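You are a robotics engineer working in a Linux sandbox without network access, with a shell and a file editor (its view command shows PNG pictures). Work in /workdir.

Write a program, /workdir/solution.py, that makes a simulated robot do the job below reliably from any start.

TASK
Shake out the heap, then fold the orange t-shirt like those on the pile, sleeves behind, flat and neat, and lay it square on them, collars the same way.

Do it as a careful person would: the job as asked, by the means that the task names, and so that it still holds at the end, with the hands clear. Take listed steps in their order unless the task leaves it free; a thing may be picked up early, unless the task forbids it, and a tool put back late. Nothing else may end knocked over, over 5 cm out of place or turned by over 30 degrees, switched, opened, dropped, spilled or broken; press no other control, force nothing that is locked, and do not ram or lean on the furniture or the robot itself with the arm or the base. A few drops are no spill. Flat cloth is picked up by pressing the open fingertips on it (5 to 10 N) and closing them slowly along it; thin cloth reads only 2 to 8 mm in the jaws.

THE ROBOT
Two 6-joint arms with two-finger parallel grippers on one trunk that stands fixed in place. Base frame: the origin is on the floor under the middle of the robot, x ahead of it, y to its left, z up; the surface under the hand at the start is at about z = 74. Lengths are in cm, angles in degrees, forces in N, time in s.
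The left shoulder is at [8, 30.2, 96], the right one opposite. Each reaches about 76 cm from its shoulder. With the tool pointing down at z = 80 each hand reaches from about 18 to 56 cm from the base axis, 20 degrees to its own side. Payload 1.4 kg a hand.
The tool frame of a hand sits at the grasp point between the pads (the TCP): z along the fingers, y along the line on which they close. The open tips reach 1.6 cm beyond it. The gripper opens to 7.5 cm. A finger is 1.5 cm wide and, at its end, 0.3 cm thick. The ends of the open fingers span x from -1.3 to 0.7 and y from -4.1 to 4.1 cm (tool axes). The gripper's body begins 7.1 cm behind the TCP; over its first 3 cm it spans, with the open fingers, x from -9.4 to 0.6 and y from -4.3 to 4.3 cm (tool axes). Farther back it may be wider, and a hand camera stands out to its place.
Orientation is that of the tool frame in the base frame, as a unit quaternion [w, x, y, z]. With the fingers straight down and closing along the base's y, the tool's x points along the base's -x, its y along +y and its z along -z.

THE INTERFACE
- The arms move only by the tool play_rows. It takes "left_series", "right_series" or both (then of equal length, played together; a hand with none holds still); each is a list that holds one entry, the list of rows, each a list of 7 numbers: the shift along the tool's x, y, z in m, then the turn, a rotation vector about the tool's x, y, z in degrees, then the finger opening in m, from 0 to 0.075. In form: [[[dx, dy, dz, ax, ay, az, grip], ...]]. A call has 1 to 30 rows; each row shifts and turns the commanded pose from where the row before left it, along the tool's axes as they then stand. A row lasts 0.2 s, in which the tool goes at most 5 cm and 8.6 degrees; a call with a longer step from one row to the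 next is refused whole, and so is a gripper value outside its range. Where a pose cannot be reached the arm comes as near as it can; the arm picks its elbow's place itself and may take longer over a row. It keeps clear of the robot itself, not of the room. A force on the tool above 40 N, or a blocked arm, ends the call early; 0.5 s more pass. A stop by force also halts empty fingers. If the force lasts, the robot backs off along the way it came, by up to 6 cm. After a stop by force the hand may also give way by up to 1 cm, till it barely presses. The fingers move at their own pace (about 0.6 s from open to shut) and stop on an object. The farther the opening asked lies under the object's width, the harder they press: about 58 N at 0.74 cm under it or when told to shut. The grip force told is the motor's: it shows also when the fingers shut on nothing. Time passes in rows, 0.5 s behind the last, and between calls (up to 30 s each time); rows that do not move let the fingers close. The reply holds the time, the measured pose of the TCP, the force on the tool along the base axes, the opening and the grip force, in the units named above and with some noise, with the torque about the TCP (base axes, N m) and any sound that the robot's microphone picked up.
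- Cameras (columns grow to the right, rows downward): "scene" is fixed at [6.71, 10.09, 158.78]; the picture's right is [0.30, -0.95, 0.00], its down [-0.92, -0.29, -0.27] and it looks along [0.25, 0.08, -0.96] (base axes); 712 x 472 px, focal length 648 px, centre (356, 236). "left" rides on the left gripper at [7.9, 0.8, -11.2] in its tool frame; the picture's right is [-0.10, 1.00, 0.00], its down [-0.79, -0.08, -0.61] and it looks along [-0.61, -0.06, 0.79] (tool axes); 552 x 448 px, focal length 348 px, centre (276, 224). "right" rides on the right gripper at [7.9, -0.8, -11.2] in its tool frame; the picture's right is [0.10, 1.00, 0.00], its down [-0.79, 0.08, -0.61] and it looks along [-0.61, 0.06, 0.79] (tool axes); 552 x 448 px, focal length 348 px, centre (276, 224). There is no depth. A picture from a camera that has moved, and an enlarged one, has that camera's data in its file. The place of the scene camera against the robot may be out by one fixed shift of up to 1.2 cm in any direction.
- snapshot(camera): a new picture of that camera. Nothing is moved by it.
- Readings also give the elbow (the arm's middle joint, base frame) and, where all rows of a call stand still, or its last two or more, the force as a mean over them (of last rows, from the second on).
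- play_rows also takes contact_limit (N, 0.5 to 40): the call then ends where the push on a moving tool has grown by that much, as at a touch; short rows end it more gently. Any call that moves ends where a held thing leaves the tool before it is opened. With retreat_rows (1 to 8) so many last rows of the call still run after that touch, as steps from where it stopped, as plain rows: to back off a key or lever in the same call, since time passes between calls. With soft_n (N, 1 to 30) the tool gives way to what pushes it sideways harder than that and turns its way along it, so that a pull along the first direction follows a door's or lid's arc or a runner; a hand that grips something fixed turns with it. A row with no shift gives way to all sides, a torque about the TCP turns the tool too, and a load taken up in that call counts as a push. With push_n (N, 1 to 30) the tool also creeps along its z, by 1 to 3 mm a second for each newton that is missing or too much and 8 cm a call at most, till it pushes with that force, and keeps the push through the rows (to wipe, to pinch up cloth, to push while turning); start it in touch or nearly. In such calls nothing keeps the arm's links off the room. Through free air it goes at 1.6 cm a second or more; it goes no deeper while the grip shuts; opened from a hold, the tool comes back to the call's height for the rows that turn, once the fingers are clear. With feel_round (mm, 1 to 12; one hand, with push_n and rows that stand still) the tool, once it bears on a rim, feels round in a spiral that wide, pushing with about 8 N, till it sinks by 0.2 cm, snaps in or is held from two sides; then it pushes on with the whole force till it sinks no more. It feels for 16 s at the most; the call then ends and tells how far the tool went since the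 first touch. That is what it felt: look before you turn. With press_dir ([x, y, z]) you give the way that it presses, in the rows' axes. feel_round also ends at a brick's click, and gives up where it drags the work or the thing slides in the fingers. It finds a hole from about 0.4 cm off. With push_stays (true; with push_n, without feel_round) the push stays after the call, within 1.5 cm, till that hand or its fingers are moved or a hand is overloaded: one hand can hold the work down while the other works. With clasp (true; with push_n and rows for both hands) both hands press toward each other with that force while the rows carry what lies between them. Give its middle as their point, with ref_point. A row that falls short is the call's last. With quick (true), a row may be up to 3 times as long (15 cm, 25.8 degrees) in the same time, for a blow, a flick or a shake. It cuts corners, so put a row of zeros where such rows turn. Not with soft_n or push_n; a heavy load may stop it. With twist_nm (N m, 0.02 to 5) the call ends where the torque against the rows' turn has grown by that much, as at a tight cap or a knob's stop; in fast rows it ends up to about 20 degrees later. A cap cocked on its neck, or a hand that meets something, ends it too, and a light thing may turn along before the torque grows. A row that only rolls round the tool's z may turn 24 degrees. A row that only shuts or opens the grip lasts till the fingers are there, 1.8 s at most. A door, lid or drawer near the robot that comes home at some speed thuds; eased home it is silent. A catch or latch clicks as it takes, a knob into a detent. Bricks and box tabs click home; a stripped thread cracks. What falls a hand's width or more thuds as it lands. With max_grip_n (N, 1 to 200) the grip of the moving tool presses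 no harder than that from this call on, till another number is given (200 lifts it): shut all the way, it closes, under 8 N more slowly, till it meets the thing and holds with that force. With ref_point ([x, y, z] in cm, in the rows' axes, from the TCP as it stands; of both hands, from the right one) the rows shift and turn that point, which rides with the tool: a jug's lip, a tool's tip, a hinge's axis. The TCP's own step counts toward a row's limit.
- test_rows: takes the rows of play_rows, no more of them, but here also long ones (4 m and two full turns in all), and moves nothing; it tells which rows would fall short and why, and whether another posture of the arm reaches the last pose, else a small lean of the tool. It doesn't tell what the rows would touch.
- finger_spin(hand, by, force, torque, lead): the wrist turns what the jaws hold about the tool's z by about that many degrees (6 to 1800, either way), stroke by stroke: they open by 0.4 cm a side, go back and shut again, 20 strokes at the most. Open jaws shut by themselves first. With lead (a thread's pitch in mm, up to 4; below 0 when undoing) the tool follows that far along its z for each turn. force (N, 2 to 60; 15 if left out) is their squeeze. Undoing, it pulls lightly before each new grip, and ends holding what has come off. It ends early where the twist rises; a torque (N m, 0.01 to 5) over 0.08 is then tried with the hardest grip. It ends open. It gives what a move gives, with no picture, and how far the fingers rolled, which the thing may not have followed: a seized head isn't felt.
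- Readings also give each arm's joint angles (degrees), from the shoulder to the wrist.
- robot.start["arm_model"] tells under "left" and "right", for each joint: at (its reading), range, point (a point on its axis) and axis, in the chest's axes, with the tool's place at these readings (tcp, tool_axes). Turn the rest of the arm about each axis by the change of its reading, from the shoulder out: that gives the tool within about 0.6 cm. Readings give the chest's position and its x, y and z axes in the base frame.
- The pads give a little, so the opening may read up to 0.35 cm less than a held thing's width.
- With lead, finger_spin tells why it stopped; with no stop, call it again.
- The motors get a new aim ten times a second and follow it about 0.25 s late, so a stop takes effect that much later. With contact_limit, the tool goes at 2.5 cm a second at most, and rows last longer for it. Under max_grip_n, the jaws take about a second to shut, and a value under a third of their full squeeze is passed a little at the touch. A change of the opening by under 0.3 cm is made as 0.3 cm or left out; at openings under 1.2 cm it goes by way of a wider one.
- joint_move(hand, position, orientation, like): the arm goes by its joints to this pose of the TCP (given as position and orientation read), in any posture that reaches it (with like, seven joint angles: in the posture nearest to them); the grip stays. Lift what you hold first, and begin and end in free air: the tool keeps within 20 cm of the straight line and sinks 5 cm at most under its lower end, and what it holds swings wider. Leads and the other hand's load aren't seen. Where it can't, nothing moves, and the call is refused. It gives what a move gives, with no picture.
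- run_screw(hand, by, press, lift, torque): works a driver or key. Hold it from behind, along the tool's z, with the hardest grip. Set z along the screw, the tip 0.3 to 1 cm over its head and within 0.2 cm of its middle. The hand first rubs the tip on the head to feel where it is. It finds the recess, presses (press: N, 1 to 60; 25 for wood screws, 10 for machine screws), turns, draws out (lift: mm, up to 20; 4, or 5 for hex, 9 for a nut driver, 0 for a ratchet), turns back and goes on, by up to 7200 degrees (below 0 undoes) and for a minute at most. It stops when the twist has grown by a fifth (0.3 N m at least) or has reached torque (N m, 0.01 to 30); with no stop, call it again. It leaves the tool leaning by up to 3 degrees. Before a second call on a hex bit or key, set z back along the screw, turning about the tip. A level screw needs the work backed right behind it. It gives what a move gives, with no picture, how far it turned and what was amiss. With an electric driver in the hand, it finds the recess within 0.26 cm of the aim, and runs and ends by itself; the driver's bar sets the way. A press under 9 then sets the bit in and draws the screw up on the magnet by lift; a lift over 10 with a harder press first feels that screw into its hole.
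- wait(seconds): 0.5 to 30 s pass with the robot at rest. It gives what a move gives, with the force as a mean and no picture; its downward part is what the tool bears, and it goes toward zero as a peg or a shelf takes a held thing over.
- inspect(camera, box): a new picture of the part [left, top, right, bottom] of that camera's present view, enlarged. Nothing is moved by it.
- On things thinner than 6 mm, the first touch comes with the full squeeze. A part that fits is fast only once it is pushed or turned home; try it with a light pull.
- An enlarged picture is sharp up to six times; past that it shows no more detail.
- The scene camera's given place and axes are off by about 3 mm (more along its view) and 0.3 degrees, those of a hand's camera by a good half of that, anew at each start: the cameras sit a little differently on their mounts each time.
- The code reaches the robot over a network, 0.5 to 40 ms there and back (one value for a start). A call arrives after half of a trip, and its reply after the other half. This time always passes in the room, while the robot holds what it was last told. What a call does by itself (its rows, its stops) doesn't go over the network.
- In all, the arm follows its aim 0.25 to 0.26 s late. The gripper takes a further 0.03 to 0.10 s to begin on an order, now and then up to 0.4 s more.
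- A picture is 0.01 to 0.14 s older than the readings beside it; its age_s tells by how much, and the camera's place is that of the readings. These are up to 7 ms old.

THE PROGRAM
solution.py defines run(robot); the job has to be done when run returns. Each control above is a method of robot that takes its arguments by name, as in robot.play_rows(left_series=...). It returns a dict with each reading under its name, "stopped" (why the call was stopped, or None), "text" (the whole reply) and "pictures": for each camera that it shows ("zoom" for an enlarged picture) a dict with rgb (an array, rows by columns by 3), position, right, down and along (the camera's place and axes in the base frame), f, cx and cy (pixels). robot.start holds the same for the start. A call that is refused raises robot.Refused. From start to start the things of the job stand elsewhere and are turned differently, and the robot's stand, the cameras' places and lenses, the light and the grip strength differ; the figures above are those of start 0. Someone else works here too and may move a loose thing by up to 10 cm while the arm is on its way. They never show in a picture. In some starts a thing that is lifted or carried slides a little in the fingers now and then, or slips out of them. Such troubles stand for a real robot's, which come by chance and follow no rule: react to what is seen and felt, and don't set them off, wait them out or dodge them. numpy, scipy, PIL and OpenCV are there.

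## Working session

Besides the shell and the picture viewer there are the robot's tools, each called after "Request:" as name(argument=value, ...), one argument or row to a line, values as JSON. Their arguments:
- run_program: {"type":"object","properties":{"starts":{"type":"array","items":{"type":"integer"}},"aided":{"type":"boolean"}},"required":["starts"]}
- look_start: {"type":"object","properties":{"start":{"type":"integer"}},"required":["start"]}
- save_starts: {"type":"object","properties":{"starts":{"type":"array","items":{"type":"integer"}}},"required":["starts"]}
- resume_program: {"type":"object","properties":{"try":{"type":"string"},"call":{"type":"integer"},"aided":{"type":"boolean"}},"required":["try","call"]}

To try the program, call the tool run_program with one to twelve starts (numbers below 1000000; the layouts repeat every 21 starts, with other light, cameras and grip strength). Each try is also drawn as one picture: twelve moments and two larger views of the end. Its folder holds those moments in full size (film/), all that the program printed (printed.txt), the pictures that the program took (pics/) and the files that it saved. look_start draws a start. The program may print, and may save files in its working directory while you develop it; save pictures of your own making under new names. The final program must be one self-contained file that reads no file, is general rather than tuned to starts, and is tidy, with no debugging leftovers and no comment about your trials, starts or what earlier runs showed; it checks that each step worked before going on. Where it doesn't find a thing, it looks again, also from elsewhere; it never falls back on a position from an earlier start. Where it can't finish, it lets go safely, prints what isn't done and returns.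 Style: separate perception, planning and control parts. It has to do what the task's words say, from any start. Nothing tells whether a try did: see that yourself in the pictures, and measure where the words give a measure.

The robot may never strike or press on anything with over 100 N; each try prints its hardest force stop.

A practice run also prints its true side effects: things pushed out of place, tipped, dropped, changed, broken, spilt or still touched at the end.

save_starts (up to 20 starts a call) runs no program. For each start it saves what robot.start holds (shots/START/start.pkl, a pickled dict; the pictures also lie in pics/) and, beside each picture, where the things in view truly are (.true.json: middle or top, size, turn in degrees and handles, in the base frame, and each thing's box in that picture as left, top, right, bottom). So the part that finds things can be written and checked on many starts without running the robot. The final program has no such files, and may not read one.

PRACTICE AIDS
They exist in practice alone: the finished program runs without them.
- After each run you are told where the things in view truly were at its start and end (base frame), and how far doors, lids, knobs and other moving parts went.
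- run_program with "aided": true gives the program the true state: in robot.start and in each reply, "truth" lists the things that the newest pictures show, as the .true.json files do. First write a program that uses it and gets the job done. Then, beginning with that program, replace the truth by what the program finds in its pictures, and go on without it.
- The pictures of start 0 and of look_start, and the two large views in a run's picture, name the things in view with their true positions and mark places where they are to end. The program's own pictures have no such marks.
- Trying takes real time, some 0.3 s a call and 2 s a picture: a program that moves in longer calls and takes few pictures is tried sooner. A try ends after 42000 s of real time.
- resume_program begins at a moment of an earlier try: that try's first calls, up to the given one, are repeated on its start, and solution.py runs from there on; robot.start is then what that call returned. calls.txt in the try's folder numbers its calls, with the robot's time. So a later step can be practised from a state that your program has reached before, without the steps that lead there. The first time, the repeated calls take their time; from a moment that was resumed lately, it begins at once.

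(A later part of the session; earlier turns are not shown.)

```bash
cd /workdir && ls . src dev && wc -l src/*.py && cat src/a_head.py src/b_kinematics.py
```

```text
.:
build.py
dev
pics
runs
shots
solution.py
src
start0
tmp

dev:
__pycache__
arm.py
chain.py
ctl.py
dry.sh
e10.py
e7.py
e9.py
flingopt.py
hooks.py
kin.py
mock.py
mont.py
mot.py
off.py
sol.py
t_pile.py
top.py
top2.py

src:
a_head.py
b_kinematics.py
c_perception.py
d_planning.py
e_control.py
f_task.py
   98 src/a_head.py
  145 src/b_kinematics.py
  216 src/c_perception.py
  224 src/d_planning.py
  154 src/e_control.py
   45 src/f_task.py
  882 total
"""Shake out a heaped t-shirt, fold it like those on the pile and lay it on them.

Lengths are in cm, angles in degrees and forces in N, all in the robot's base frame.
"""
from collections import namedtuple

import cv2
import numpy as np
from scipy import ndimage
from scipy.optimize import least_squares, minimize
from scipy.spatial.transform import Rotation

LEFT, RIGHT = "left", "right"
SIDES = (LEFT, RIGHT)
SIGN = {LEFT: 1.0, RIGHT: -1.0}
OTHER = {LEFT: RIGHT, RIGHT: LEFT}
UP = np.array([0.0, 0.0, 1.0])

TABLE = 74.0
BOARD_SIZE = np.array([38.0, 31.0])
BOARD_TOP = 75.0
FOLDED_SIZE = np.array([37.2, 28.6])
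PILE_TOP = 78.9
HEM_WIDTH = 46.4
SHIRT_LENGTH = 67.5


class Trouble(Exception):
    """A step did not work out."""


def vec(*values):
    return np.array(values, float)


def wrap(angle):
    return (angle + 180) % 360 - 180


def norm(v):
    return np.linalg.norm(v, axis=-1)


def unit(v):
    return v / np.maximum(norm(v), 1e-9)[..., None]


def bearing(v):
    return np.degrees(np.arctan2(v[..., 1], v[..., 0]))


def towards(angle):
    return vec(np.cos(np.radians(angle)), np.sin(np.radians(angle)))


def turned(v, angle):
    return (turn(2, angle)[..., :2, :2] @ v[..., None])[..., 0]


def at_height(spots, height):
    spots = np.asarray(spots, float)[..., :2]
    return np.concatenate([spots, np.full(spots.shape[:-1] + (1,), height)], -1)


def turn(axis, angle):
    """Rotation matrices about a coordinate axis."""
    a = np.radians(np.asarray(angle, float))
    i, j = (axis + 1) % 3, (axis + 2) % 3
    m = np.zeros(a.shape + (3, 3))
    m[..., axis, axis] = 1
    m[..., i, i] = m[..., j, j] = np.cos(a)
    m[..., j, i], m[..., i, j] = np.sin(a), -np.sin(a)
    return m


def angle_between(a, b):
    return np.degrees(np.arccos(np.clip(((a * b).sum((-1, -2)) - 1) / 2, -1, 1)))


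class Place(namedtuple("Place", "origin heading")):
    """A frame on the table top: u runs along the heading, v to its left."""

    @property
    def axes(self):
        return np.stack([towards(self.heading), towards(self.heading + 90)])

    def spot(self, u, v=0.0):
        return self.origin + vec(u, v) @ self.axes

    def local(self, spots):
        return (np.asarray(spots)[..., :2] - self.origin) @ self.axes.T

    def moved(self, u=0.0, v=0.0, angle=0.0):
        return Place(self.spot(u, v), self.heading + angle)

    def outside(self, spots, size):
        """Signed distance from a rectangle of this size round the origin."""
        return (np.abs(self.local(spots)) - np.asarray(size) / 2).max(-1)
# ------------------------------------------------------------------ kinematics

TIP = 1.6
JOINT_RANGE = np.array([[-148, 173], [-88, 118], [2, 175], [-88, 88], [2, 178], [-118, 118]], float)
JOINT_GIVE = vec(0.72, 0.75, 0.7, 2.8, 4.5, 5.0)  # degrees per N m
JOINT_DRAG = vec(0.2, 1.0, 0.8, 0.7, 0.5, 0.5)  # degrees lost to friction
UPPER_ARM, FOREARM, WRIST_LINK = 26.4, np.hypot(24.5, 6.0), 7.4
FOREARM_BEND = np.degrees(np.arctan2(6.0, 24.5))
WRIST_TO_TCP = vec(4.4, 0.0, 16.63)
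LEVEL_TOOL = np.array([[0, 0, 1], [0, 1, 0], [-1, 0, 0]], float)
# Balls (x, y, z, radius in the tool frame) that stand for the hand against fixed things and against the other arm.
HAND_HULL = np.array([[7.9, 0, -11.2, 3.2], [0, 3.8, 1, 1], [0, -3.8, 1, 1], [-1, 3.8, -7, 1.8], [-1, -3.8, -7, 1.8],
                      [-8, 3.5, -8, 1.8], [-8, -3.5, -8, 1.8], [-4.4, 0, -14, 3.8]])
HAND_BALLS = np.array([[9, 0, -12.5, 1], [0, 5, -0.8, 1], [0, -5, -0.8, 1], [-0.5, 5, -7.6, 1], [-0.5, -5, -7.6, 1],
                       [-9.7, 3.9, -6.1, 1.1], [-9.7, -3.9, -6.1, 1.1], [-4.4, 0, -11, 2], [-4.4, 0, -16, 3.4],
                       [3, 0, -11, 0.5]])
ARM_RADII = np.concatenate([HAND_BALLS[:, 3], [3.5, 6.2, 5, 4, 3.5, 5.1, 5, 5, 5, 5]])


def tool_frame(yaw, pitch, roll=0.0):
    """Tool axes as columns; a pitch of 90 points the fingers straight down."""
    return turn(2, yaw) @ turn(1, pitch) @ LEVEL_TOOL @ turn(2, roll)


def yaw_of(frame):
    return bearing(frame[..., :2, 1]) - 90


def shoulder(side):
    return vec(6.0, 30.0 * SIGN[side], 96.0)


def heading_of(side, point):
    return bearing(np.asarray(point)[..., :2] - shoulder(side)[:2])


def radius_of(side, point):
    return norm(np.asarray(point)[..., :2] - shoulder(side)[:2])


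def in_tool(point, frame, offsets):
    return point[..., None, :] + offsets @ np.swapaxes(frame, -1, -2)


def arm_chain(side, q):
    """Shoulder, elbow, wrist, hand and TCP positions and the tool frame for joint angles q."""
    s = -SIGN[side]
    yaw = turn(2, s * q[..., 0])
    root = shoulder(side) + yaw @ vec(2, 0, 0)
    elbow = root + yaw @ turn(1, q[..., 1]) @ vec(0, 0, UPPER_ARM)
    wrist = elbow + yaw @ turn(1, q[..., 1] + q[..., 2] - 90) @ vec(24.5, 0, 6)
    link = yaw @ turn(1, q[..., 1] + q[..., 2] + q[..., 3] - 90)
    hand = wrist + link @ vec(WRIST_LINK, 0, 0)
    frame = link @ turn(2, -s * (q[..., 4] - 90)) @ turn(0, s * q[..., 5]) @ LEVEL_TOOL
    return np.stack([root, elbow, wrist, hand, hand + frame @ WRIST_TO_TCP], -2), frame


def solve_arm(side, point, frame):
    """Joint angles for a tool pose, and how much farther the arm could stretch."""
    s = -SIGN[side]
    hand = point - frame @ WRIST_TO_TCP - shoulder(side)
    yaw = bearing(hand)
    m = turn(2, -yaw) @ frame @ LEVEL_TOOL.T
    pitch = np.degrees(np.arctan2(-m[..., 2, 0], m[..., 0, 0]))
    swing = np.degrees(np.arcsin(np.clip(m[..., 1, 0], -1, 1)))
    m = turn(2, -swing) @ turn(1, -pitch) @ m
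    roll = np.degrees(np.arctan2(m[..., 2, 1], m[..., 1, 1]))
    out = norm(hand[..., :2]) - 2 - WRIST_LINK * np.cos(np.radians(pitch))
    high = hand[..., 2] + WRIST_LINK * np.sin(np.radians(pitch))
    span = np.maximum(np.hypot(out, high), 1e-6)

    def corner(a, b, opposite):
        return np.degrees(np.arccos(np.clip((a ** 2 + b ** 2 - opposite ** 2) / (2 * a * b), -1, 1)))

    q2 = np.degrees(np.arctan2(out, high)) - corner(UPPER_ARM, span, FOREARM)
    q3 = 180 - corner(UPPER_ARM, FOREARM, span) + FOREARM_BEND
    q = np.stack([s * yaw, q2, q3, wrap(pitch - (q2 + q3 - 90)), 90 - s * swing, s * roll], -1)
    return q, UPPER_ARM + FOREARM - span


def margins(side, point, frame):
    """Room left at each joint limit and to the robot's own body and the table; negative where there is none."""
    q, slack = solve_arm(side, point, frame)
    hull, radius = in_tool(point, frame, HAND_HULL[:, :3]), HAND_HULL[:, 3]
    beyond = np.abs(hull - vec(0, 0, 80.5)) - vec(16.5, 45, 2.5)
    plate = norm(np.maximum(beyond, 0)) + np.minimum(beyond.max(-1), 0) - radius
    off = hull - shoulder(side)
    off[..., 2] = np.maximum(off[..., 2] - 2, 0)
    post = norm(off) - radius - 6.5
    chain, _ = arm_chain(side, q)
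    root, bone = chain[..., :1, :], chain[..., 1:2, :] - chain[..., :1, :]
    along = np.clip(((hull - root) * bone).sum(-1, keepdims=True) / UPPER_ARM ** 2, 0, 1)
    upper = norm(hull - root - along * bone) - radius - 4.5
    table = (hull[..., 2] - radius - TABLE)[..., [0, 3, 4, 5, 6, 7]] + vec(0.8, 0, 0, 0, 0, 0)
    gaps = np.stack([slack - 0.7, plate.min(-1) - 0.5, post.min(-1) - 0.5, upper.min(-1) - 0.5, table.min(-1) - 0.3], -1)
    return np.concatenate([np.minimum(q - JOINT_RANGE[:, 0], JOINT_RANGE[:, 1] - q) - 4, 3 * gaps], -1)


def reachable(side, point, frame):
    return margins(side, point, frame).min(-1) > -0.5


def fit_frames(side, points, frames):
    """Turn each frame as little as it takes to make its point reachable."""
    nudges = np.stack([turn(axis, 1.0) for axis in range(3)])
    for _ in range(30):
        now = margins(side, points, frames)
        short = np.maximum(-now, 0)
        if short.max() < 0.2:
            break
        slope = margins(side, points[:, None], nudges @ frames[:, None]) - now[:, None]
        slope = np.clip(slope, -4, 4) * (short > 0)[:, None]
        step = np.linalg.solve(slope @ np.swapaxes(slope, 1, 2) + 0.01 * np.eye(3), slope @ short[..., None])[..., 0]
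        step *= np.minimum(1, 8 / np.maximum(norm(step), 1e-9))[:, None]
        frames = Rotation.from_rotvec(step, degrees=True).as_matrix() @ frames
    return frames


def fit_frame(side, point, frame):
    return fit_frames(side, np.asarray(point, float)[None], frame[None])[0]


def arm_balls(side, point, frame):
    q, _ = solve_arm(side, point, frame)
    chain, _ = arm_chain(side, q)
    root, elbow, wrist = (chain[..., k:k + 1, :] for k in range(3))
    link = turn(2, -SIGN[side] * q[..., 0]) @ turn(1, q[..., 1] + q[..., 2] + q[..., 3] - 90)
    part = np.linspace(0, 1, 5)[:, None]
    return np.concatenate([in_tool(point, frame, HAND_BALLS[:, :3]), wrist + (link @ vec(7.9, 0, 6.7))[..., None, :],
                           elbow + part * (wrist - elbow), root + part[:4] * (elbow - root)], -2)


def clearance(left, right):
    """Gap between the two arms, each given as (TCP, frame)."""
    a, b = arm_balls(LEFT, *left), arm_balls(RIGHT, *right)
    return (norm(a[..., :, None, :] - b[..., None, :, :]) - ARM_RADII[:, None] - ARM_RADII).min((-1, -2))


def braced(side, point, frame, push):
    """The pose to command so that the soft arm rests at (point, frame) while its tool pushes with that force."""
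    q, _ = solve_arm(side, point, frame)
    moved = arm_chain(side, q + 0.01 * np.eye(6))[0][:, -1] - arm_chain(side, q)[0][-1]
    torque = moved @ push / np.radians(1.0)
    chain, frame = arm_chain(side, q + JOINT_GIVE * torque + JOINT_DRAG * np.tanh(torque / 0.2))
    return chain[-1], frame
```

```bash
cd /workdir && cat src/c_perception.py
```

```text
# ------------------------------------------------------------------ perception

CELL = 0.25
GRID = np.stack(np.meshgrid(np.arange(0, 105, CELL), np.arange(-100, 70, CELL), indexing="ij"), -1)
WORK_AREA = np.stack(np.mgrid[27:80, -55:48], -1).astype(float)
USUAL_WOOD = vec(0.26, 0.42)
FINGER_OUTLINE = np.array([[0.9, -0.2, 2.1], [0.9, 0.7, 2.1], [-1.4, -0.2, 2.1], [-1.4, 0.7, 2.1],
                           [0.9, -0.2, -7.5], [0.9, 3.0, -7.5], [0.9, 2.9, -4.0], [-3.0, 2.9, -4.0]])
PALM_OUTLINE = np.array([[x, y, z] for x in (-6.0, 1.2) for y in (-5.3, 5.3) for z in (-6.9, -10.0)])


def blur(image, sigma):
    return cv2.GaussianBlur(image.astype(np.float32), (0, 0), sigma)


def ramp(value, low, high):
    return np.clip((value - low) / (high - low), 0, 1)


def disc(radius):
    size = 2 * int(round(radius / CELL)) + 1
    return cv2.getStructuringElement(cv2.MORPH_ELLIPSE, (size, size))


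def glare(rays):
    """How much a ray's slant toward the light behind the table may wash colours out (0 to 1)."""
    return ramp(rays[..., 0] / np.maximum(-rays[..., 2], 1e-6), 0.3, 0.75)


class View:
    """One picture with its camera, and for each pixel how much it looks like cloth, wood or neither."""

    def __init__(self, picture, hand=None, wood_colour=None):
        self.origin = vec(*picture["position"])
        self.axes = np.array([picture["right"], picture["down"], picture["along"]], float)
        self.focal, self.centre = picture["f"], vec(picture["cx"], picture["cy"]) - 0.5
        self.hand = hand
        self.rgb = blur(np.asarray(picture["rgb"]), 0.9)
        self.free = np.ones(self.rgb.shape[:2], np.float32)
        if hand is not None:
            self._hide_gripper(*hand)
        red, green, blue = np.moveaxis(np.log(self.rgb + 14), -1, 0)
        self.shade, self.tint = green, np.stack([red - green, green - blue], -1)
        self.wood_colour = self._find_wood_colour() if wood_colour is None else wood_colour
        self._classify(USUAL_WOOD if self.wood_colour is None else self.wood_colour)

    def _hide_gripper(self, point, frame, gap):
        fingers = [(FINGER_OUTLINE + vec(0, gap / 2, 0)) * vec(1, sign, 1) for sign in (1, -1)]
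        for outline in fingers + [PALM_OUTLINE]:
            pixels = np.clip(self.project(in_tool(point, frame, outline)), -2e4, 2e4)
            cv2.fillConvexPoly(self.free, cv2.convexHull(pixels.astype(np.int32)), 0)

    def _find_wood_colour(self):
        """The table's tint under this camera's cast: the least red of the warm colours in the work area."""
        points = at_height(WORK_AREA, TABLE)
        rgb, tint = self.sample(self.rgb, points), self.sample(self.tint, points)
        tint = tint[(self.sample(self.free, points) > 0.9) & (self.steepness(points) > 0.6) & (rgb[..., 0] < 235)
                    & (rgb[..., 1] > 50) & (tint[..., 0] > 0.11) & (tint[..., 1] > 0.22)]
        if len(tint) < 200:
            return None
        return np.median(tint[tint[:, 0] < np.percentile(tint[:, 0], 20) + 0.1], 0)

    def _classify(self, wood_colour):
        """Cloth is redder than the wood round it; where the red is burnt out, it is still the yellower of the two."""
        red, green = self.rgb[..., 0], self.rgb[..., 1]
        reddish, yellowish = np.moveaxis(self.tint - wood_colour.astype(np.float32), -1, 0)
        self.burnt = ramp(red, 225, 248)
        by_red = reddish - 0.15 * yellowish + 0.03 * ramp(green, 110, 160)
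        by_yellow = yellowish + 0.16 * ramp(green, 160, 225) - 0.05
        orange = by_red + self.burnt * (by_yellow - by_red)
        warm = ramp(np.minimum(reddish + 0.3 * self.burnt + 0.14, yellowish + 0.24), -0.03, 0.03)
        legible = self.free * ramp(red, 25, 45) * ramp(green, 240, 195)
        orange = ramp(orange - self._wood_limit(orange, warm * self.free), -0.03, 0.03)
        self.cloth, self.wood, self.grey = legible * warm * orange, legible * warm * (1 - orange), legible * (1 - warm)
        self.ink = legible * ramp(reddish, -0.1, -0.25) * ramp(yellowish, -0.2, -0.1) * (1 - self.burnt)

    def _wood_limit(self, orange, warm):
        """For each pixel how orange wood may be there, judged from the surfaces nearby that have a grain."""
        points, cell = at_height(GRID[::2, ::2], TABLE), 2 * CELL
        warm = (self.sample(warm, points) > 0.7) * (self.steepness(points) > 0.45)
        orange, blue = self.sample(blur(orange, 1.0), points), self.sample(np.log(blur(self.rgb[..., 2], 1.0) + 14), points)

        def mean(values, radius):
            return blur(values * warm, radius / cell) / (blur(warm, radius / cell) + 1e-4)

        dx, dy = np.gradient(mean(blue, 0.5) - mean(blue, 1.3))
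        scale = 1 / np.maximum(dx ** 2 + dy ** 2, 0.012 ** 2)
        grain = np.hypot(mean(scale * (dx ** 2 - dy ** 2), 2.0), mean(scale * 2 * dx * dy, 2.0))
        weight = warm * ramp(grain, 0.6, 0.85) * ramp(orange, 0.17, 0.11)
        for _ in range(2):
            total, count = (blur(values, 3 / cell) + 0.3 * blur(values, 10 / cell) for values in (orange * weight, weight))
            level = total / (count + 0.01)
            weight = weight * ramp(orange - level, 0.1, 0.05)
        spread = np.sqrt(blur(weight * (orange - level) ** 2, 5 / cell) / (blur(weight, 5 / cell) + 0.01))
        limit = level + 0.04 + (0.025 + 1.8 * spread) * ramp(grain, 0.4, 0.85) + 0.04 * ramp(count, 0.03, 0.0)
        corners = np.float32([[0, 0], [1, 0], [1, 1], [0, 1]]) * 40 + (160, 120)
        spots = points[corners[:, 1].astype(int), corners[:, 0].astype(int)]
        local = (spots - self.origin) @ self.axes.T
        mapping = cv2.getPerspectiveTransform(np.float32(corners), np.float32(self.centre + self.focal * local[:, :2] / local[:, 2:]))
        return cv2.warpPerspective(np.float32(limit), mapping, self.free.shape[::-1], borderValue=0.1)

    def burnt_box(self):
        """The part of the picture in which the work area is overexposed, if there is much of it."""
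        points = at_height(WORK_AREA, TABLE)
        burnt = (self.sample(self.free * (self.rgb[..., 1] > 190) * self.burnt, points) > 0.5) & (self.steepness(points) > 0.65)
        if burnt.sum() < 250:
            return None
        low, high = np.percentile(self.project(points[burnt]), [1, 99], axis=0)
        size = vec(*self.free.shape[::-1])
        half = np.maximum((high - low) / 2 + 10, size / 6)
        return [int(edge) for edge in np.clip([(low + high) / 2 - half, (low + high) / 2 + half], 0, size).ravel()]

    def project(self, points):
        local = (points - self.origin) @ self.axes.T
        return self.centre + self.focal * local[..., :2] / np.maximum(local[..., 2:], 0.1)

    def sample(self, image, points):
        """The image's values at a 2-D array of points; 0 outside the picture."""
        pixels = self.project(points).astype(np.float32)
        return cv2.remap(image.astype(np.float32, copy=False), pixels, None, cv2.INTER_LINEAR)

    def through(self, points, height):
        """Where the rays to these points cross another height."""
        rays = points - self.origin
        return self.origin + rays * ((height - self.origin[2]) / rays[..., 2:])

    def steepness(self, points):
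        return -unit(points - self.origin)[..., 2]

    def evidence(self, points):
        """Cloth, wood and grey at a 2-D array of points, each weighted by how far this view can be trusted there."""
        trust = ramp(self.steepness(points), 0.5, 0.75) * (1.0 if self.hand is None else 0.4)
        pale = trust * (1 - 0.8 * glare(points - self.origin))
        return np.array([trust * self.sample(self.cloth, points), pale * self.sample(self.wood, points),
                         pale * self.sample(self.grey, points)])

    def off_pile(self, points, pile, size, low, high):
        """How far the rays to these points pass by a block on the pile's place."""
        return np.min([pile.outside(self.through(points, height), size) for height in np.linspace(low, high, 3)], 0)


def pile_misfit(samples, pile, board, softness):
    """How badly a pile at this place explains the sampled colours."""
    total = 0.0
    for view, points, cloth, wood, grey in samples:
        shirts = ramp(view.off_pile(points, pile, FOLDED_SIZE + 0.2, BOARD_TOP + 0.7, PILE_TOP - 0.6), softness, -softness)
        total += shirts @ (wood + (board is not None) * 0.5 * grey - cloth)
        if board is None:
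            rim = ramp(view.off_pile(points, pile, BOARD_SIZE, TABLE, BOARD_TOP), softness, -softness) * (1 - shirts)
            total += rim @ (wood - 0.5 * grey)
    return total


def cloth_vote(views, points):
    """From 1 where the views agree on cloth to -1 where they agree on wood; 0 where neither is seen."""
    cloth, wood, _ = sum(view.evidence(points) for view in views)
    return (cloth - wood) / (cloth + wood + 0.05)


def pile_candidates(views):
    """The best rough place for a rectangle of the pile's size, and the best one that lies across it."""
    points = at_height(GRID[::4, ::4], PILE_TOP - 1)
    score = cloth_vote(views, points).astype(np.float32)
    offsets = np.stack(np.mgrid[-30:31, -30:31], -1)
    found = []
    for heading in range(-90, 90, 6):
        gap = Place(vec(0, 0), heading).outside(offsets, FOLDED_SIZE)
        match = cv2.filter2D(score, -1, (gap < -0.5) - 0.4 * ((gap > 1) & (gap < 5)), borderType=cv2.BORDER_CONSTANT)
        found.append((match.max(), Place(points.reshape(-1, 3)[match.argmax(), :2], heading)))
    best = max(found, key=lambda item: item[0])[1]
    across = [item for item in found if abs(wrap(2 * (item[1].heading - best.heading))) > 130]
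    return [best, max(across, key=lambda item: item[0])[1]]


def fit_pile(views, pile, board):
    """Refine the pile's place."""
    for reach, softness, stride in ((8, 2.0, 4), (4.5, 0.5, 2)):
        points = at_height(GRID[::stride, ::stride], PILE_TOP - 2)
        points = points[np.abs(pile.outside(points, FOLDED_SIZE + 2)) < reach][None]
        samples = []
        for view in views:
            colours = view.evidence(points)[:, 0]
            seen = colours.sum(0) > 0.02
            samples.append((view, points[0, seen], *colours[:, seen]))
        simplex = softness * np.vstack([np.zeros(3), np.diag([1.0, 1.0, 3.0])])
        fit = minimize(lambda p: pile_misfit(samples, pile.moved(*p), board, softness) + 0.02 * p @ p, np.zeros(3),
                       method="Nelder-Mead", options={"initial_simplex": simplex, "xatol": 0.05, "fatol": 0.5})
        pile = pile.moved(*fit.x)
    return pile


def lettering(views, pile):
    """How much the tint varies where the pile's print would be."""
    points = at_height([[pile.spot(u, v) for v in np.arange(-7, 7, 0.3)] for u in np.arange(-11, -4, 0.3)], PILE_TOP)
    spreads, weights = [], []
    for view in views:
        seen = view.sample(view.cloth + view.wood, points) > 0.5
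        spreads.append(np.abs(np.diff(view.sample(view.tint[..., 0], points)[::3], axis=0))[seen[:-3:3] & seen[3::3]].sum())
        weights.append(seen.sum() / 3)
    return sum(spreads) / (sum(weights) + 1)


def find_pile(views, guess=None, board=None):
    """The pile's place, heading toward its collars, and how much of its rim was seen to fit (0 to 1)."""
    points = GRID[::2, ::2]
    fits = []
    for start in [guess] if guess else pile_candidates(views):
        pile = fit_pile(views, start, board)
        rim = at_height(points[np.abs(pile.outside(points, FOLDED_SIZE) + 2.5) < 1], PILE_TOP)
        round_it = at_height(points[np.abs(pile.outside(points, BOARD_SIZE) - 3) < 1], TABLE)
        fits.append(((cloth_vote(views, rim[None]) > 0).mean() * (cloth_vote(views, round_it[None]) < (0.2 if board else -0.2)).mean() ** 0.5, pile))
    quality, pile = max(fits, key=lambda fit: fit[0])
    if guess is None:
        note("lettering", 100 * lettering(views, pile), 100 * lettering(views, pile.moved(angle=180)))
        pile = pile.moved(angle=180 * (lettering(views, pile.moved(angle=180)) > 1.5 * lettering(views, pile)))
    return Place(pile.origin, wrap(pile.heading)), quality
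```

```bash
cd /workdir && cat src/d_planning.py src/e_control.py src/f_task.py
```

```text
# ------------------------------------------------------------------ planning

OPEN = 0.075
PRESS = 7.0
PUSH_HEIGHT = BOARD_TOP + 0.6
SLIDING_RADIUS = 19.0
PINCH_REACH = 57.5
HAND_CAMERA = {side: (vec(7.9, 0.8 * sign, -11.2), np.array([[-0.1 * sign, 1, 0], [-0.79, -0.08 * sign, -0.61],
                                                             [-0.61, -0.06 * sign, 0.79]])) for side, sign in SIGN.items()}
SHUT_TIP = np.array([[x, y, TIP] for x in (0.7, -1.3) for y in (0.3, -0.3)])
FINGER_FLANKS = np.array([[x, y, -1.0] for x in (0.7, -1.9) for y in (1.2, -1.2)])

Pinch = namedtuple("Pinch", "spot closing slack yaw", defaults=(90.0, None))
Pinch.__doc__ = "Where to pinch, the line to close along and its leeway, and the tool's preferred yaw."


class Path:
    """A way for one hand, built piece by piece; the n-th pieces of two hands' paths are played together."""

    PARTS = np.linspace(0, 1, 17)[1:, None]

    def __init__(self, side, point, frame, grip):
        self.side = side
        self.points, self.frames, self.grips, self.rows = point[None], frame[None], vec(grip), vec(0)

    @property
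    def end(self):
        return self.points[-1]

    def _extend(self, points, frames, grip, rows):
        count = len(self.PARTS)
        self.points, self.frames = np.concatenate([self.points, points]), np.concatenate([self.frames, frames])
        self.grips = np.append(self.grips, np.full(count, self.grips[-1] if grip is None else grip))
        self.rows = np.append(self.rows, np.full(count, rows / count))
        return self

    def line(self, point, frame=None, grip=None, rows=0, fit=True):
        """Go straight, in at least this many rows; with fit, the tool is turned where the arm's limits call for it."""
        start, point = self.frames[-1], np.asarray(point, float)
        frame = start if frame is None else frame
        spin = Rotation.from_matrix(start.T @ (fit_frame(self.side, point, frame) if fit else frame)).as_rotvec()
        points = self.end + self.PARTS * (point - self.end)
        frames = start @ Rotation.from_rotvec(self.PARTS * spin).as_matrix()
        return self._extend(points, fit_frames(self.side, points, frames) if fit else frames, grip, rows)

    def swing(self, point, frame, grip=None):
        """Go by turning each joint evenly, no lower than the lower end."""
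        first, _ = solve_arm(self.side, self.end, self.frames[-1])
        last, _ = solve_arm(self.side, point, fit_frame(self.side, point, frame))
        chain, frames = arm_chain(self.side, first + self.PARTS * (last - first))
        points = chain[:, -1] + (1 - self.PARTS) * (self.end - arm_chain(self.side, first)[0][-1])
        points[:, 2] = np.maximum(points[:, 2], min(self.end[2], point[2]))
        return self._extend(points, fit_frames(self.side, points, frames), grip, 0)

    def rise(self, height):
        return self.line(self.end + max(0, height - self.end[2]) * UP, fit=False)

    def stay(self, rows, grip=None):
        """Hold still; while the fingers move the hand creeps up, as rows at rest would wait for them."""
        return self.line(self.end + (0 if grip is None else 0.15 * rows) * UP, None, grip, rows, False)


def sample_paths(paths, speed, turn_rate):
    """Cut paths into rows of at most this length and turn: for each hand a list of (point, frame, grip)."""
    effort = np.zeros(max(len(path.points) for path in paths))
    for path in paths:
        steps = np.max([norm(np.diff(path.points, axis=0)) / speed, path.rows[1:],
                        angle_between(path.frames[1:], path.frames[:-1]) / turn_rate], 0)
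        effort[1:len(steps) + 1] = np.maximum(effort[1:len(steps) + 1], steps)
    clock = np.cumsum(effort + 1e-6)
    ticks = np.linspace(clock[0], clock[-1], max(1, int(np.ceil(clock[-1] - 0.02))) + 1)[1:]
    poses = {}
    for path in paths:
        index = np.minimum(np.interp(ticks, clock, np.arange(len(clock))), len(path.points) - 1)
        low = np.minimum(index.astype(int), len(path.points) - 2)
        part = (index - low)[:, None]
        spin = Rotation.from_matrix(np.swapaxes(path.frames[low], 1, 2) @ path.frames[low + 1]).as_rotvec()
        poses[path.side] = list(zip(path.points[low] + part * (path.points[low + 1] - path.points[low]),
                                    path.frames[low] @ Rotation.from_rotvec(part * spin).as_matrix(),
                                    path.grips[np.round(index).astype(int)]))
    return poses


def leaning(side, point, yaw=None, ahead=None):
    """The most upright tool frame with this yaw that reaches a point; it leans no farther outward than ahead."""
    heading = heading_of(side, point)
    yaw = heading if yaw is None else heading + np.clip(wrap(yaw - heading), -100, 100)
    if ahead is not None:
        heading -= SIGN[side] * max(0, SIGN[side] * wrap(heading - ahead) - 10)
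    tilt = np.arange(-25, 125, 2.5)
    frames = turn(2, heading) @ turn(1, -tilt) @ tool_frame(yaw - heading, 90)
    short = np.maximum(2 - margins(side, np.tile(point, (len(tilt), 1)), frames).min(-1), 0)
    return frames[(np.abs(tilt) + 30 * short).argmin()]


def parked(side):
    """A pose that leaves the scene camera's view of the table free."""
    point = at_height(shoulder(side)[:2] + 26 * towards(62 * SIGN[side]), 100)
    return point, leaning(side, point)


def viewpoint(side, spots, other):
    """The pose from which the hand's camera sees most of these spots steeply, past the fingers and without glare."""
    radius, swing, height, tilt, twist = (grid.ravel() for grid in np.meshgrid(
        np.arange(22, 50, 5), np.arange(-45, 46, 11.25), (97, 103, 109), (-8, 0, 10, 20, 30), np.arange(-100, 101, 25)))
    heading = heading_of(side, spots.mean(0)) + swing
    points = shoulder(side) * vec(1, 1, 0) + np.column_stack([(radius * towards(heading)).T, height])
    frames = turn(2, heading) @ turn(1, -tilt) @ tool_frame(twist, 90)
    good = reachable(side, points, frames)
    points, frames, twist = points[good], frames[good], twist[good]
    mount, axes = HAND_CAMERA[side]
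    rays = at_height(spots, TABLE + 2) - in_tool(points, frames, mount[None])
    right, down, along = np.moveaxis(rays @ frames @ axes.T, -1, 0)
    right, down = np.abs(right) / np.maximum(along, 0.1), down / np.maximum(along, 0.1)
    free = (right < 0.7) & (down > -0.56) & (down < 0.28) & (right > 0.08 + 0.6 * (down + 0.17))
    score = (free * ramp(-unit(rays)[..., 2], 0.5, 0.8) * (1 - 0.6 * glare(rays))).mean(1) - 0.0005 * np.abs(twist)
    best = score.argsort()[::-1][:200]
    poses = {side: (points[best], frames[best]), OTHER[side]: other[:2]}
    best = best[(clearance(poses[LEFT], poses[RIGHT]) > 5).argmax()]
    return points[best], frames[best]


def pinch_options(side, pinch):
    """Poses with the open fingertips on the table round the spot, and what each costs; the best come first."""
    heading = heading_of(side, pinch.spot)
    yaw, pitch = (grid.ravel() for grid in np.meshgrid(heading + np.arange(-115, 116, 10), np.arange(45, 121, 7.5)))
    twist = np.abs(wrap(2 * (yaw - pinch.closing - 90)) / 2)
    frames = tool_frame(yaw, pitch)
    points = at_height(pinch.spot, TABLE) - TIP * frames[:, :, 2]
    good = reachable(side, points - UP, frames) & reachable(side, points + 5 * UP, frames) & (twist <= pinch.slack + 5)
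    cost = twist * min(1, 30 / pinch.slack) + 0.6 * np.abs(pitch - 90) + 0.1 * np.abs(wrap(yaw - heading))
    if pinch.yaw is not None:
        cost += np.maximum(0, np.abs(wrap(yaw - pinch.yaw)) - 20)
    best = [k for k in cost.argsort() if good[k]][:60]
    if not best or radius_of(side, pinch.spot) > PINCH_REACH + 3:
        raise Trouble("the cloth lies out of reach")
    return points[best], frames[best], cost[best]


def plan_pinches(pinches, resting):
    """Poses for one or two pinches at once that keep the arms apart; a hand without one stays at its resting pose."""
    options = {side: pinch_options(side, pinches[side]) if side in pinches
               else (resting[side][0][None], resting[side][1][None], vec(0)) for side in SIDES}
    (left, left_frames, left_cost), (right, right_frames, right_cost) = options[LEFT], options[RIGHT]
    gap = np.min([clearance((left[:, None] + lift * (LEFT in pinches) * UP, left_frames[:, None]),
                            (right[None] + lift * (RIGHT in pinches) * UP, right_frames[None])) for lift in (0, 8)], 0)
    cost = left_cost[:, None] + right_cost + 30 * np.maximum(0, 3.5 - gap)
    i, j = np.unravel_index(cost.argmin(), cost.shape)
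    if gap[i, j] < 1:
        raise Trouble("the arms would meet")
    chosen = {LEFT: (left[i], left_frames[i]), RIGHT: (right[j], right_frames[j])}
    return {side: chosen[side] for side in pinches}


def after_push(origin, heading, push):
    """Where pushes (place on the edge, inward normal and travel, in the pile's axes) take a pile that slides evenly."""
    spot, normal, travel = push[..., :2], push[..., 2:4], push[..., 4]
    lever = spot[..., 0] * normal[..., 1] - spot[..., 1] * normal[..., 0]
    shift = travel / (1 + (lever / SLIDING_RADIUS) ** 2)
    angle = np.degrees(shift * lever / SLIDING_RADIUS ** 2)
    return origin + (shift * np.sinc(angle / 360))[..., None] * turned(normal, heading + angle / 2), heading + angle


def push_cost(origin, heading, push, board):
    """How awkward these pushes are for the right arm, and how near they bring the pile to tipping off its board."""
    cost = 1 + 0.05 * push[..., 4]
    for part in (0, 1):
        centre, angle = after_push(origin, heading, push * (1, 1, 1, 1, part))
        normal = turned(push[..., 2:4], angle)
        spot = centre + turned(push[..., :2], angle) - 4 * (1 - part) * normal
        outward = (unit(spot - shoulder(RIGHT)[:2]) * normal).sum(-1)
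        radius = radius_of(RIGHT, spot)
        excess = np.max([radius - np.interp(outward, (-0.8, -0.1), (47, 64)), 21 - radius, 22 - spot[..., 0],
                         norm(centre - board.origin) - 9], 0)
        cost = cost + 2 * np.maximum(excess, 0) ** 2
    return cost


def plan_push(pile, goal, board, tolerance):
    """The first of up to two pushes that bring the pile nearest to the goal."""
    pushes = np.array([[*(FOLDED_SIZE / 2 * (part * np.abs(normal[::-1]) - normal)), *normal, travel]
                       for normal in np.array([(1, 0), (-1, 0), (0, 1), (0, -1)]) for part in (-0.84, -0.5, 0, 0.5, 0.84)
                       for travel in np.arange(1.5, 26, 1.5)])

    def miss(origin, heading):
        return (norm(origin - goal.origin) / tolerance[0]) ** 2 + (wrap(heading - goal.heading) / tolerance[1]) ** 2

    origin, heading = after_push(pile.origin, pile.heading, pushes)
    second = origin[:, None], heading[:, None], pushes[None]
    rest = np.minimum(miss(origin, heading), (push_cost(*second, board) + miss(*after_push(*second))).min(1))
    return pushes[(push_cost(pile.origin, pile.heading, pushes, board) + rest).argmin()]


def push_poses(pile, push):
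    """Steadily turning poses in which the shut fingertips lead along a push, low on the lower shirt's edge."""
    yaw, ahead, across = (grid.ravel() for grid in np.meshgrid(np.arange(-180, 180, 10), *[np.arange(-48, 49, 6)] * 2))
    frames = turn(1, ahead) @ turn(0, across) @ tool_frame(yaw, 90)
    lean = np.degrees(np.arccos(-frames[:, 2, 2]))
    corners, flanks = (in_tool(np.zeros(3), frames, outline) for outline in (SHUT_TIP, FINGER_FLANKS))
    total, steps = None, []
    for part in np.linspace(0, 1, 2 + int(push[4] / 4)):
        place = Place(*after_push(pile.origin, pile.heading, push * (1, 1, 1, 1, part)))
        inward = at_height(push[2:4] @ place.axes, 0)
        lead = np.exp(6 * corners @ inward)
        touch = (corners * lead[..., None]).sum(1) / lead.sum(1)[:, None]
        below = touch[:, 2] - corners[..., 2].min(1)
        points = at_height(place.spot(*push[:2]), PUSH_HEIGHT) - touch + below[:, None] * UP
        room = np.minimum(margins(RIGHT, points + 2 * inward, frames).min(-1),
                          margins(RIGHT, points - 4 * inward - 4 * UP, frames)[:, :-1].min(-1) + 2)
        cost = (0.1 * lean + 10 * below + 15 * np.maximum((flanks @ inward).max(-1) - touch @ inward + 0.6, 0)
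                + 6 * np.maximum(3 - room, 0))
        keep = cost.argsort()[:300]
        cost, before = cost[keep], None
        if steps:
            ways = total + 0.04 * angle_between(frames[keep][:, None], steps[-1][1]) ** 2
            cost, before = cost + ways.min(1), ways.argmin(1)
        total = cost
        steps.append((points[keep], frames[keep], inward, before))
    note("push cost", total.min() / len(steps))
    k, chosen = total.argmin(), []
    for points, frames, inward, before in steps[::-1]:
        chosen.insert(0, (points[k], frames[k], inward))
        k = before[k] if before is not None else k
    return chosen
# ------------------------------------------------------------------ control


class Arms:
    """Drives both hands and keeps track of what they were last told."""

    def __init__(self, robot):
        self.robot, self.state = robot, robot.start
        self.command = {side: (*self.pose(side), OPEN) for side in SIDES}

    def pose(self, side):
        w, x, y, z = self.state[side + "_orientation"]
        return vec(*self.state[side + "_position"]), Rotation.from_quat([x, y, z, w]).as_matrix()

    def gap(self, side):
        return self.state[side + "_finger_gap"]

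    def holds(self, side):
        return self.command[side][2] == 0 and self.gap(side) > 0.07

    def path(self, side):
        return Path(side, *self.command[side])

    def play(self, poses, **options):
        """Play one row for each (point, frame, grip); a call that ends early is a Trouble."""
        for first in range(0, len(next(iter(poses.values()))), 30):
            series, before = {}, dict(self.command)
            for side, steps in poses.items():
                rows = []
                for point, frame, grip in steps[first:first + 30]:
                    origin, axes, _ = self.command[side]
                    spin = Rotation.from_matrix(axes.T @ frame).as_rotvec(degrees=True)
                    rows.append([*map(float, axes.T @ (point - origin) / 100), *map(float, spin), round(float(grip), 4)])
                    self.command[side] = (point, frame, grip)
                series[side + "_series"] = [rows]
            note("check", self, poses, first)
            try:
                self.state = self.robot.play_rows(**series, **options)
            except self.robot.Refused as refusal:
                self.command = before
                raise Trouble(f"a move was refused: {refusal}")
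            note("moved", self, poses)
            if self.state["stopped"] or "out of reach" in self.state["text"]:
                for side in poses:
                    self.command[side] = (*self.pose(side), self.command[side][2])
                raise Trouble(f"a move ended early: {self.state['stopped'] or 'out of reach'}")

    def follow(self, paths, speed=4.6):
        """Play paths together at this many cm a row."""
        if speed > 5:
            self.play(sample_paths(list(paths), speed, 2 * speed), quick=True)
        else:
            self.play(sample_paths(list(paths), speed, 8))

    def travel(self, goals, grip=None, low=None):
        """Swing free hands to their poses, one after the other if they would meet; then straight down to low."""
        plans = []
        for late in (None, *goals):
            paths = {}
            for side in SIDES:
                path = paths[side] = self.path(side)
                path.rise(min(85, goals[side][0][2]) if side in goals else 0)
                for its_turn in (side != late, side == late):
                    path.swing(*goals[side], grip) if its_turn and side in goals else path.stay(0)
            gap = clearance(*[(paths[side].points, paths[side].frames) for side in SIDES])[len(Path.PARTS):].min()
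            plans.append((gap, paths))
            if gap > 2.5:
                break
        paths = max(plans, key=lambda plan: plan[0])[1]
        if low is not None:
            for side in goals:
                paths[side].stay(0.7).line(*low[side], rows=2, fit=False)
        self.follow([paths[side] for side in goals], speed=8)

    def hover(self, pinches, opening):
        """Bring the open fingers just over the places to pinch; gives the poses at which they touch the table."""
        poses = plan_pinches(pinches, self.command)
        self.travel({side: (point + 8 * UP, frame) for side, (point, frame) in poses.items()}, opening,
                    {side: (point + 2 * UP, frame) for side, (point, frame) in poses.items()})
        return poses

    def press_and_close(self, poses, force=PRESS):
        """Press the open fingertips on the cloth and shut them along it; tells whether each hand caught some."""
        paths = []
        for side, (point, frame) in poses.items():
            point = point - at_height(0.4 * towards(heading_of(side, point)), 0)
            path = self.path(side).line(point, frame, rows=2, fit=False)
            paths.append(path.line(*braced(side, point, frame, -force * UP), rows=3, fit=False).stay(1).stay(3, 0))
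        self.follow(paths)
        return all(self.holds(side) for side in poses)

    def let_go(self, sides=SIDES):
        """Open the fingers a little, then lift them off the cloth."""
        paths = [self.path(side).stay(2, max(0.03, self.command[side][2])) for side in sides]
        self.follow([path.line(path.end + max(0, min(7, 110 - path.end[2])) * UP) for path in paths])

    def _feel_floor(self, point, frame, floor):
        """Touch down with the right hand's shut fingertips; gives how far below their reading they really are."""
        point = point + (floor - in_tool(point, frame, SHUT_TIP)[:, 2].min()) * UP
        self.travel({RIGHT: (point + 12 * UP, frame)}, 0.0, {RIGHT: (point + 4 * UP, frame)})
        self.follow([self.path(RIGHT).line(*braced(RIGHT, point, frame, -2 * UP), rows=6, fit=False).stay(1)])
        sag = in_tool(*self.pose(RIGHT), SHUT_TIP)[:, 2].min() - floor
        note("sag", floor, sag)
        return sag if -0.7 < sag < 1.3 else 0.0

    def push_pile(self, pile, push, board):
        """Push the lower shirt over its board with the right hand, minding the fingertips' height all the way."""
        poses = push_poses(pile, push)
        point, frame, inward = poses[0]
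        gaps = {back: board.outside(point + TIP * frame[:, 2] - back * inward, BOARD_SIZE) for back in np.arange(3.5, 9)}
        back = min(gaps, key=lambda back: back + 4 * max(0, 2 - abs(gaps[back])))
        sag = self._feel_floor(point - back * inward, frame, TABLE if gaps[back] > 0 else BOARD_TOP)
        ways = [(point - back * inward + 0.8 * UP, frame), (point - 3 * inward, frame), (point - 2.2 * inward, frame)]
        ways += [(point + inward * (1.0 if step else 0.0), frame) for step, (point, frame, inward) in enumerate(poses)]
        raised = 0.0
        for step, (point, frame) in enumerate(ways):
            self.follow([self.path(RIGHT).line(point + (sag + raised) * UP, frame, rows=2, fit=False)], speed=1.8)
            note("step", step, {RIGHT: self.pose(RIGHT)[0] - point - sag * UP})
            raised += 0.6 * np.clip(point[2] + sag - self.pose(RIGHT)[0][2], -1, 1) * (step > 0)
        path, inward = self.path(RIGHT), poses[-1][2]
        self.follow([path.line(path.end - 3 * inward + 0.5 * UP, rows=2, fit=False).line(path.end - inward + 10 * UP)])


class Eyes:
    """Takes pictures, and remembers how each camera renders the table."""

    def __init__(self, robot, arms):
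        self.robot, self.arms, self.wood_colours = robot, arms, {}

    def _view(self, camera, picture):
        hand = (*self.arms.pose(camera), self.arms.gap(camera)) if camera in SIDES else None
        view = View(picture, hand, self.wood_colours.get(camera))
        self.wood_colours[camera] = view.wood_colour
        note("view", camera, picture, view)
        return view

    def look(self, *cameras):
        """A view from each camera, and a closer, darker one where part of the table is burnt out."""
        views = []
        for camera in cameras:
            view = self._view(camera, self.robot.snapshot(camera=camera)["pictures"][camera])
            views.append(view)
            box = view.burnt_box()
            if box:
                views.append(self._view(camera, self.robot.inspect(camera=camera, box=box)["pictures"]["zoom"]))
        return views

    def look_at(self, spots):
        """Views of some spots for each hand named, from a pose made for them."""
        goals = {}
        for side in spots:
            goals[side] = viewpoint(side, spots[side], goals.get(OTHER[side], self.arms.command[OTHER[side]]))
        self.arms.travel(goals, 0.0)
        return self.look(*spots)
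# ------------------------------------------------------------------ the job

WORK_PILE = Place(vec(47.0, -35.0), -62.0)


def work_place(home):
    """Where the pile is turned to, still on its board, so that both hands can reach over it."""
    shift = WORK_PILE.origin - home.origin
    return Place(home.origin + min(norm(shift), 6) * unit(shift), WORK_PILE.heading)


class Job:
    def __init__(self, robot):
        self.arms = Arms(robot)
        self.eyes = Eyes(robot, self.arms)
        self.pile = self.home = None

    def locate_pile(self, guess=None):
        """Look over the pile, and again from elsewhere as long as it isn't seen well."""
        self.arms.travel({side: parked(side) for side in SIDES}, 0.0)
        views = self.eyes.look("scene")
        searched = [Place(shoulder(RIGHT)[:2] + 40 * towards(heading), 0.0) for heading in (-5, -55, 40)]
        place = guess or searched.pop(0)
        for _ in range(5):
            spots = np.array([place.spot(u, v) for u in np.linspace(-20, 20, 7) for v in np.linspace(-17, 17, 6)])
            unseen = np.abs(cloth_vote(views, at_height(spots, TABLE + 2)[None])[0]) < 0.6
            views += self.eyes.look_at({RIGHT: np.concatenate([spots, spots[unseen], spots[unseen]])})
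            self.pile, quality = find_pile(views, guess, self.home)
            note("pile", self.pile, quality)
            if quality > 0.5:
                return self.pile
            guess, place = None, self.pile if quality > 0.25 or not searched else searched.pop(0)
        raise Trouble("the pile was not found")

    def move_pile(self, goal, tolerance):
        """Nudge the pile round on its board till it is within this distance and angle of the goal."""
        for _ in range(6):
            if norm(self.pile.origin - goal.origin) < tolerance[0] and abs(wrap(self.pile.heading - goal.heading)) < tolerance[1]:
                return
            push = plan_push(self.pile, goal, self.home, 0.6 * vec(*tolerance))
            expected = Place(*after_push(self.pile.origin, self.pile.heading, push))
            note("push", push, expected)
            self.arms.push_pile(self.pile, push, self.home)
            self.locate_pile(expected)
        raise Trouble("the pile did not slide as wanted")
```

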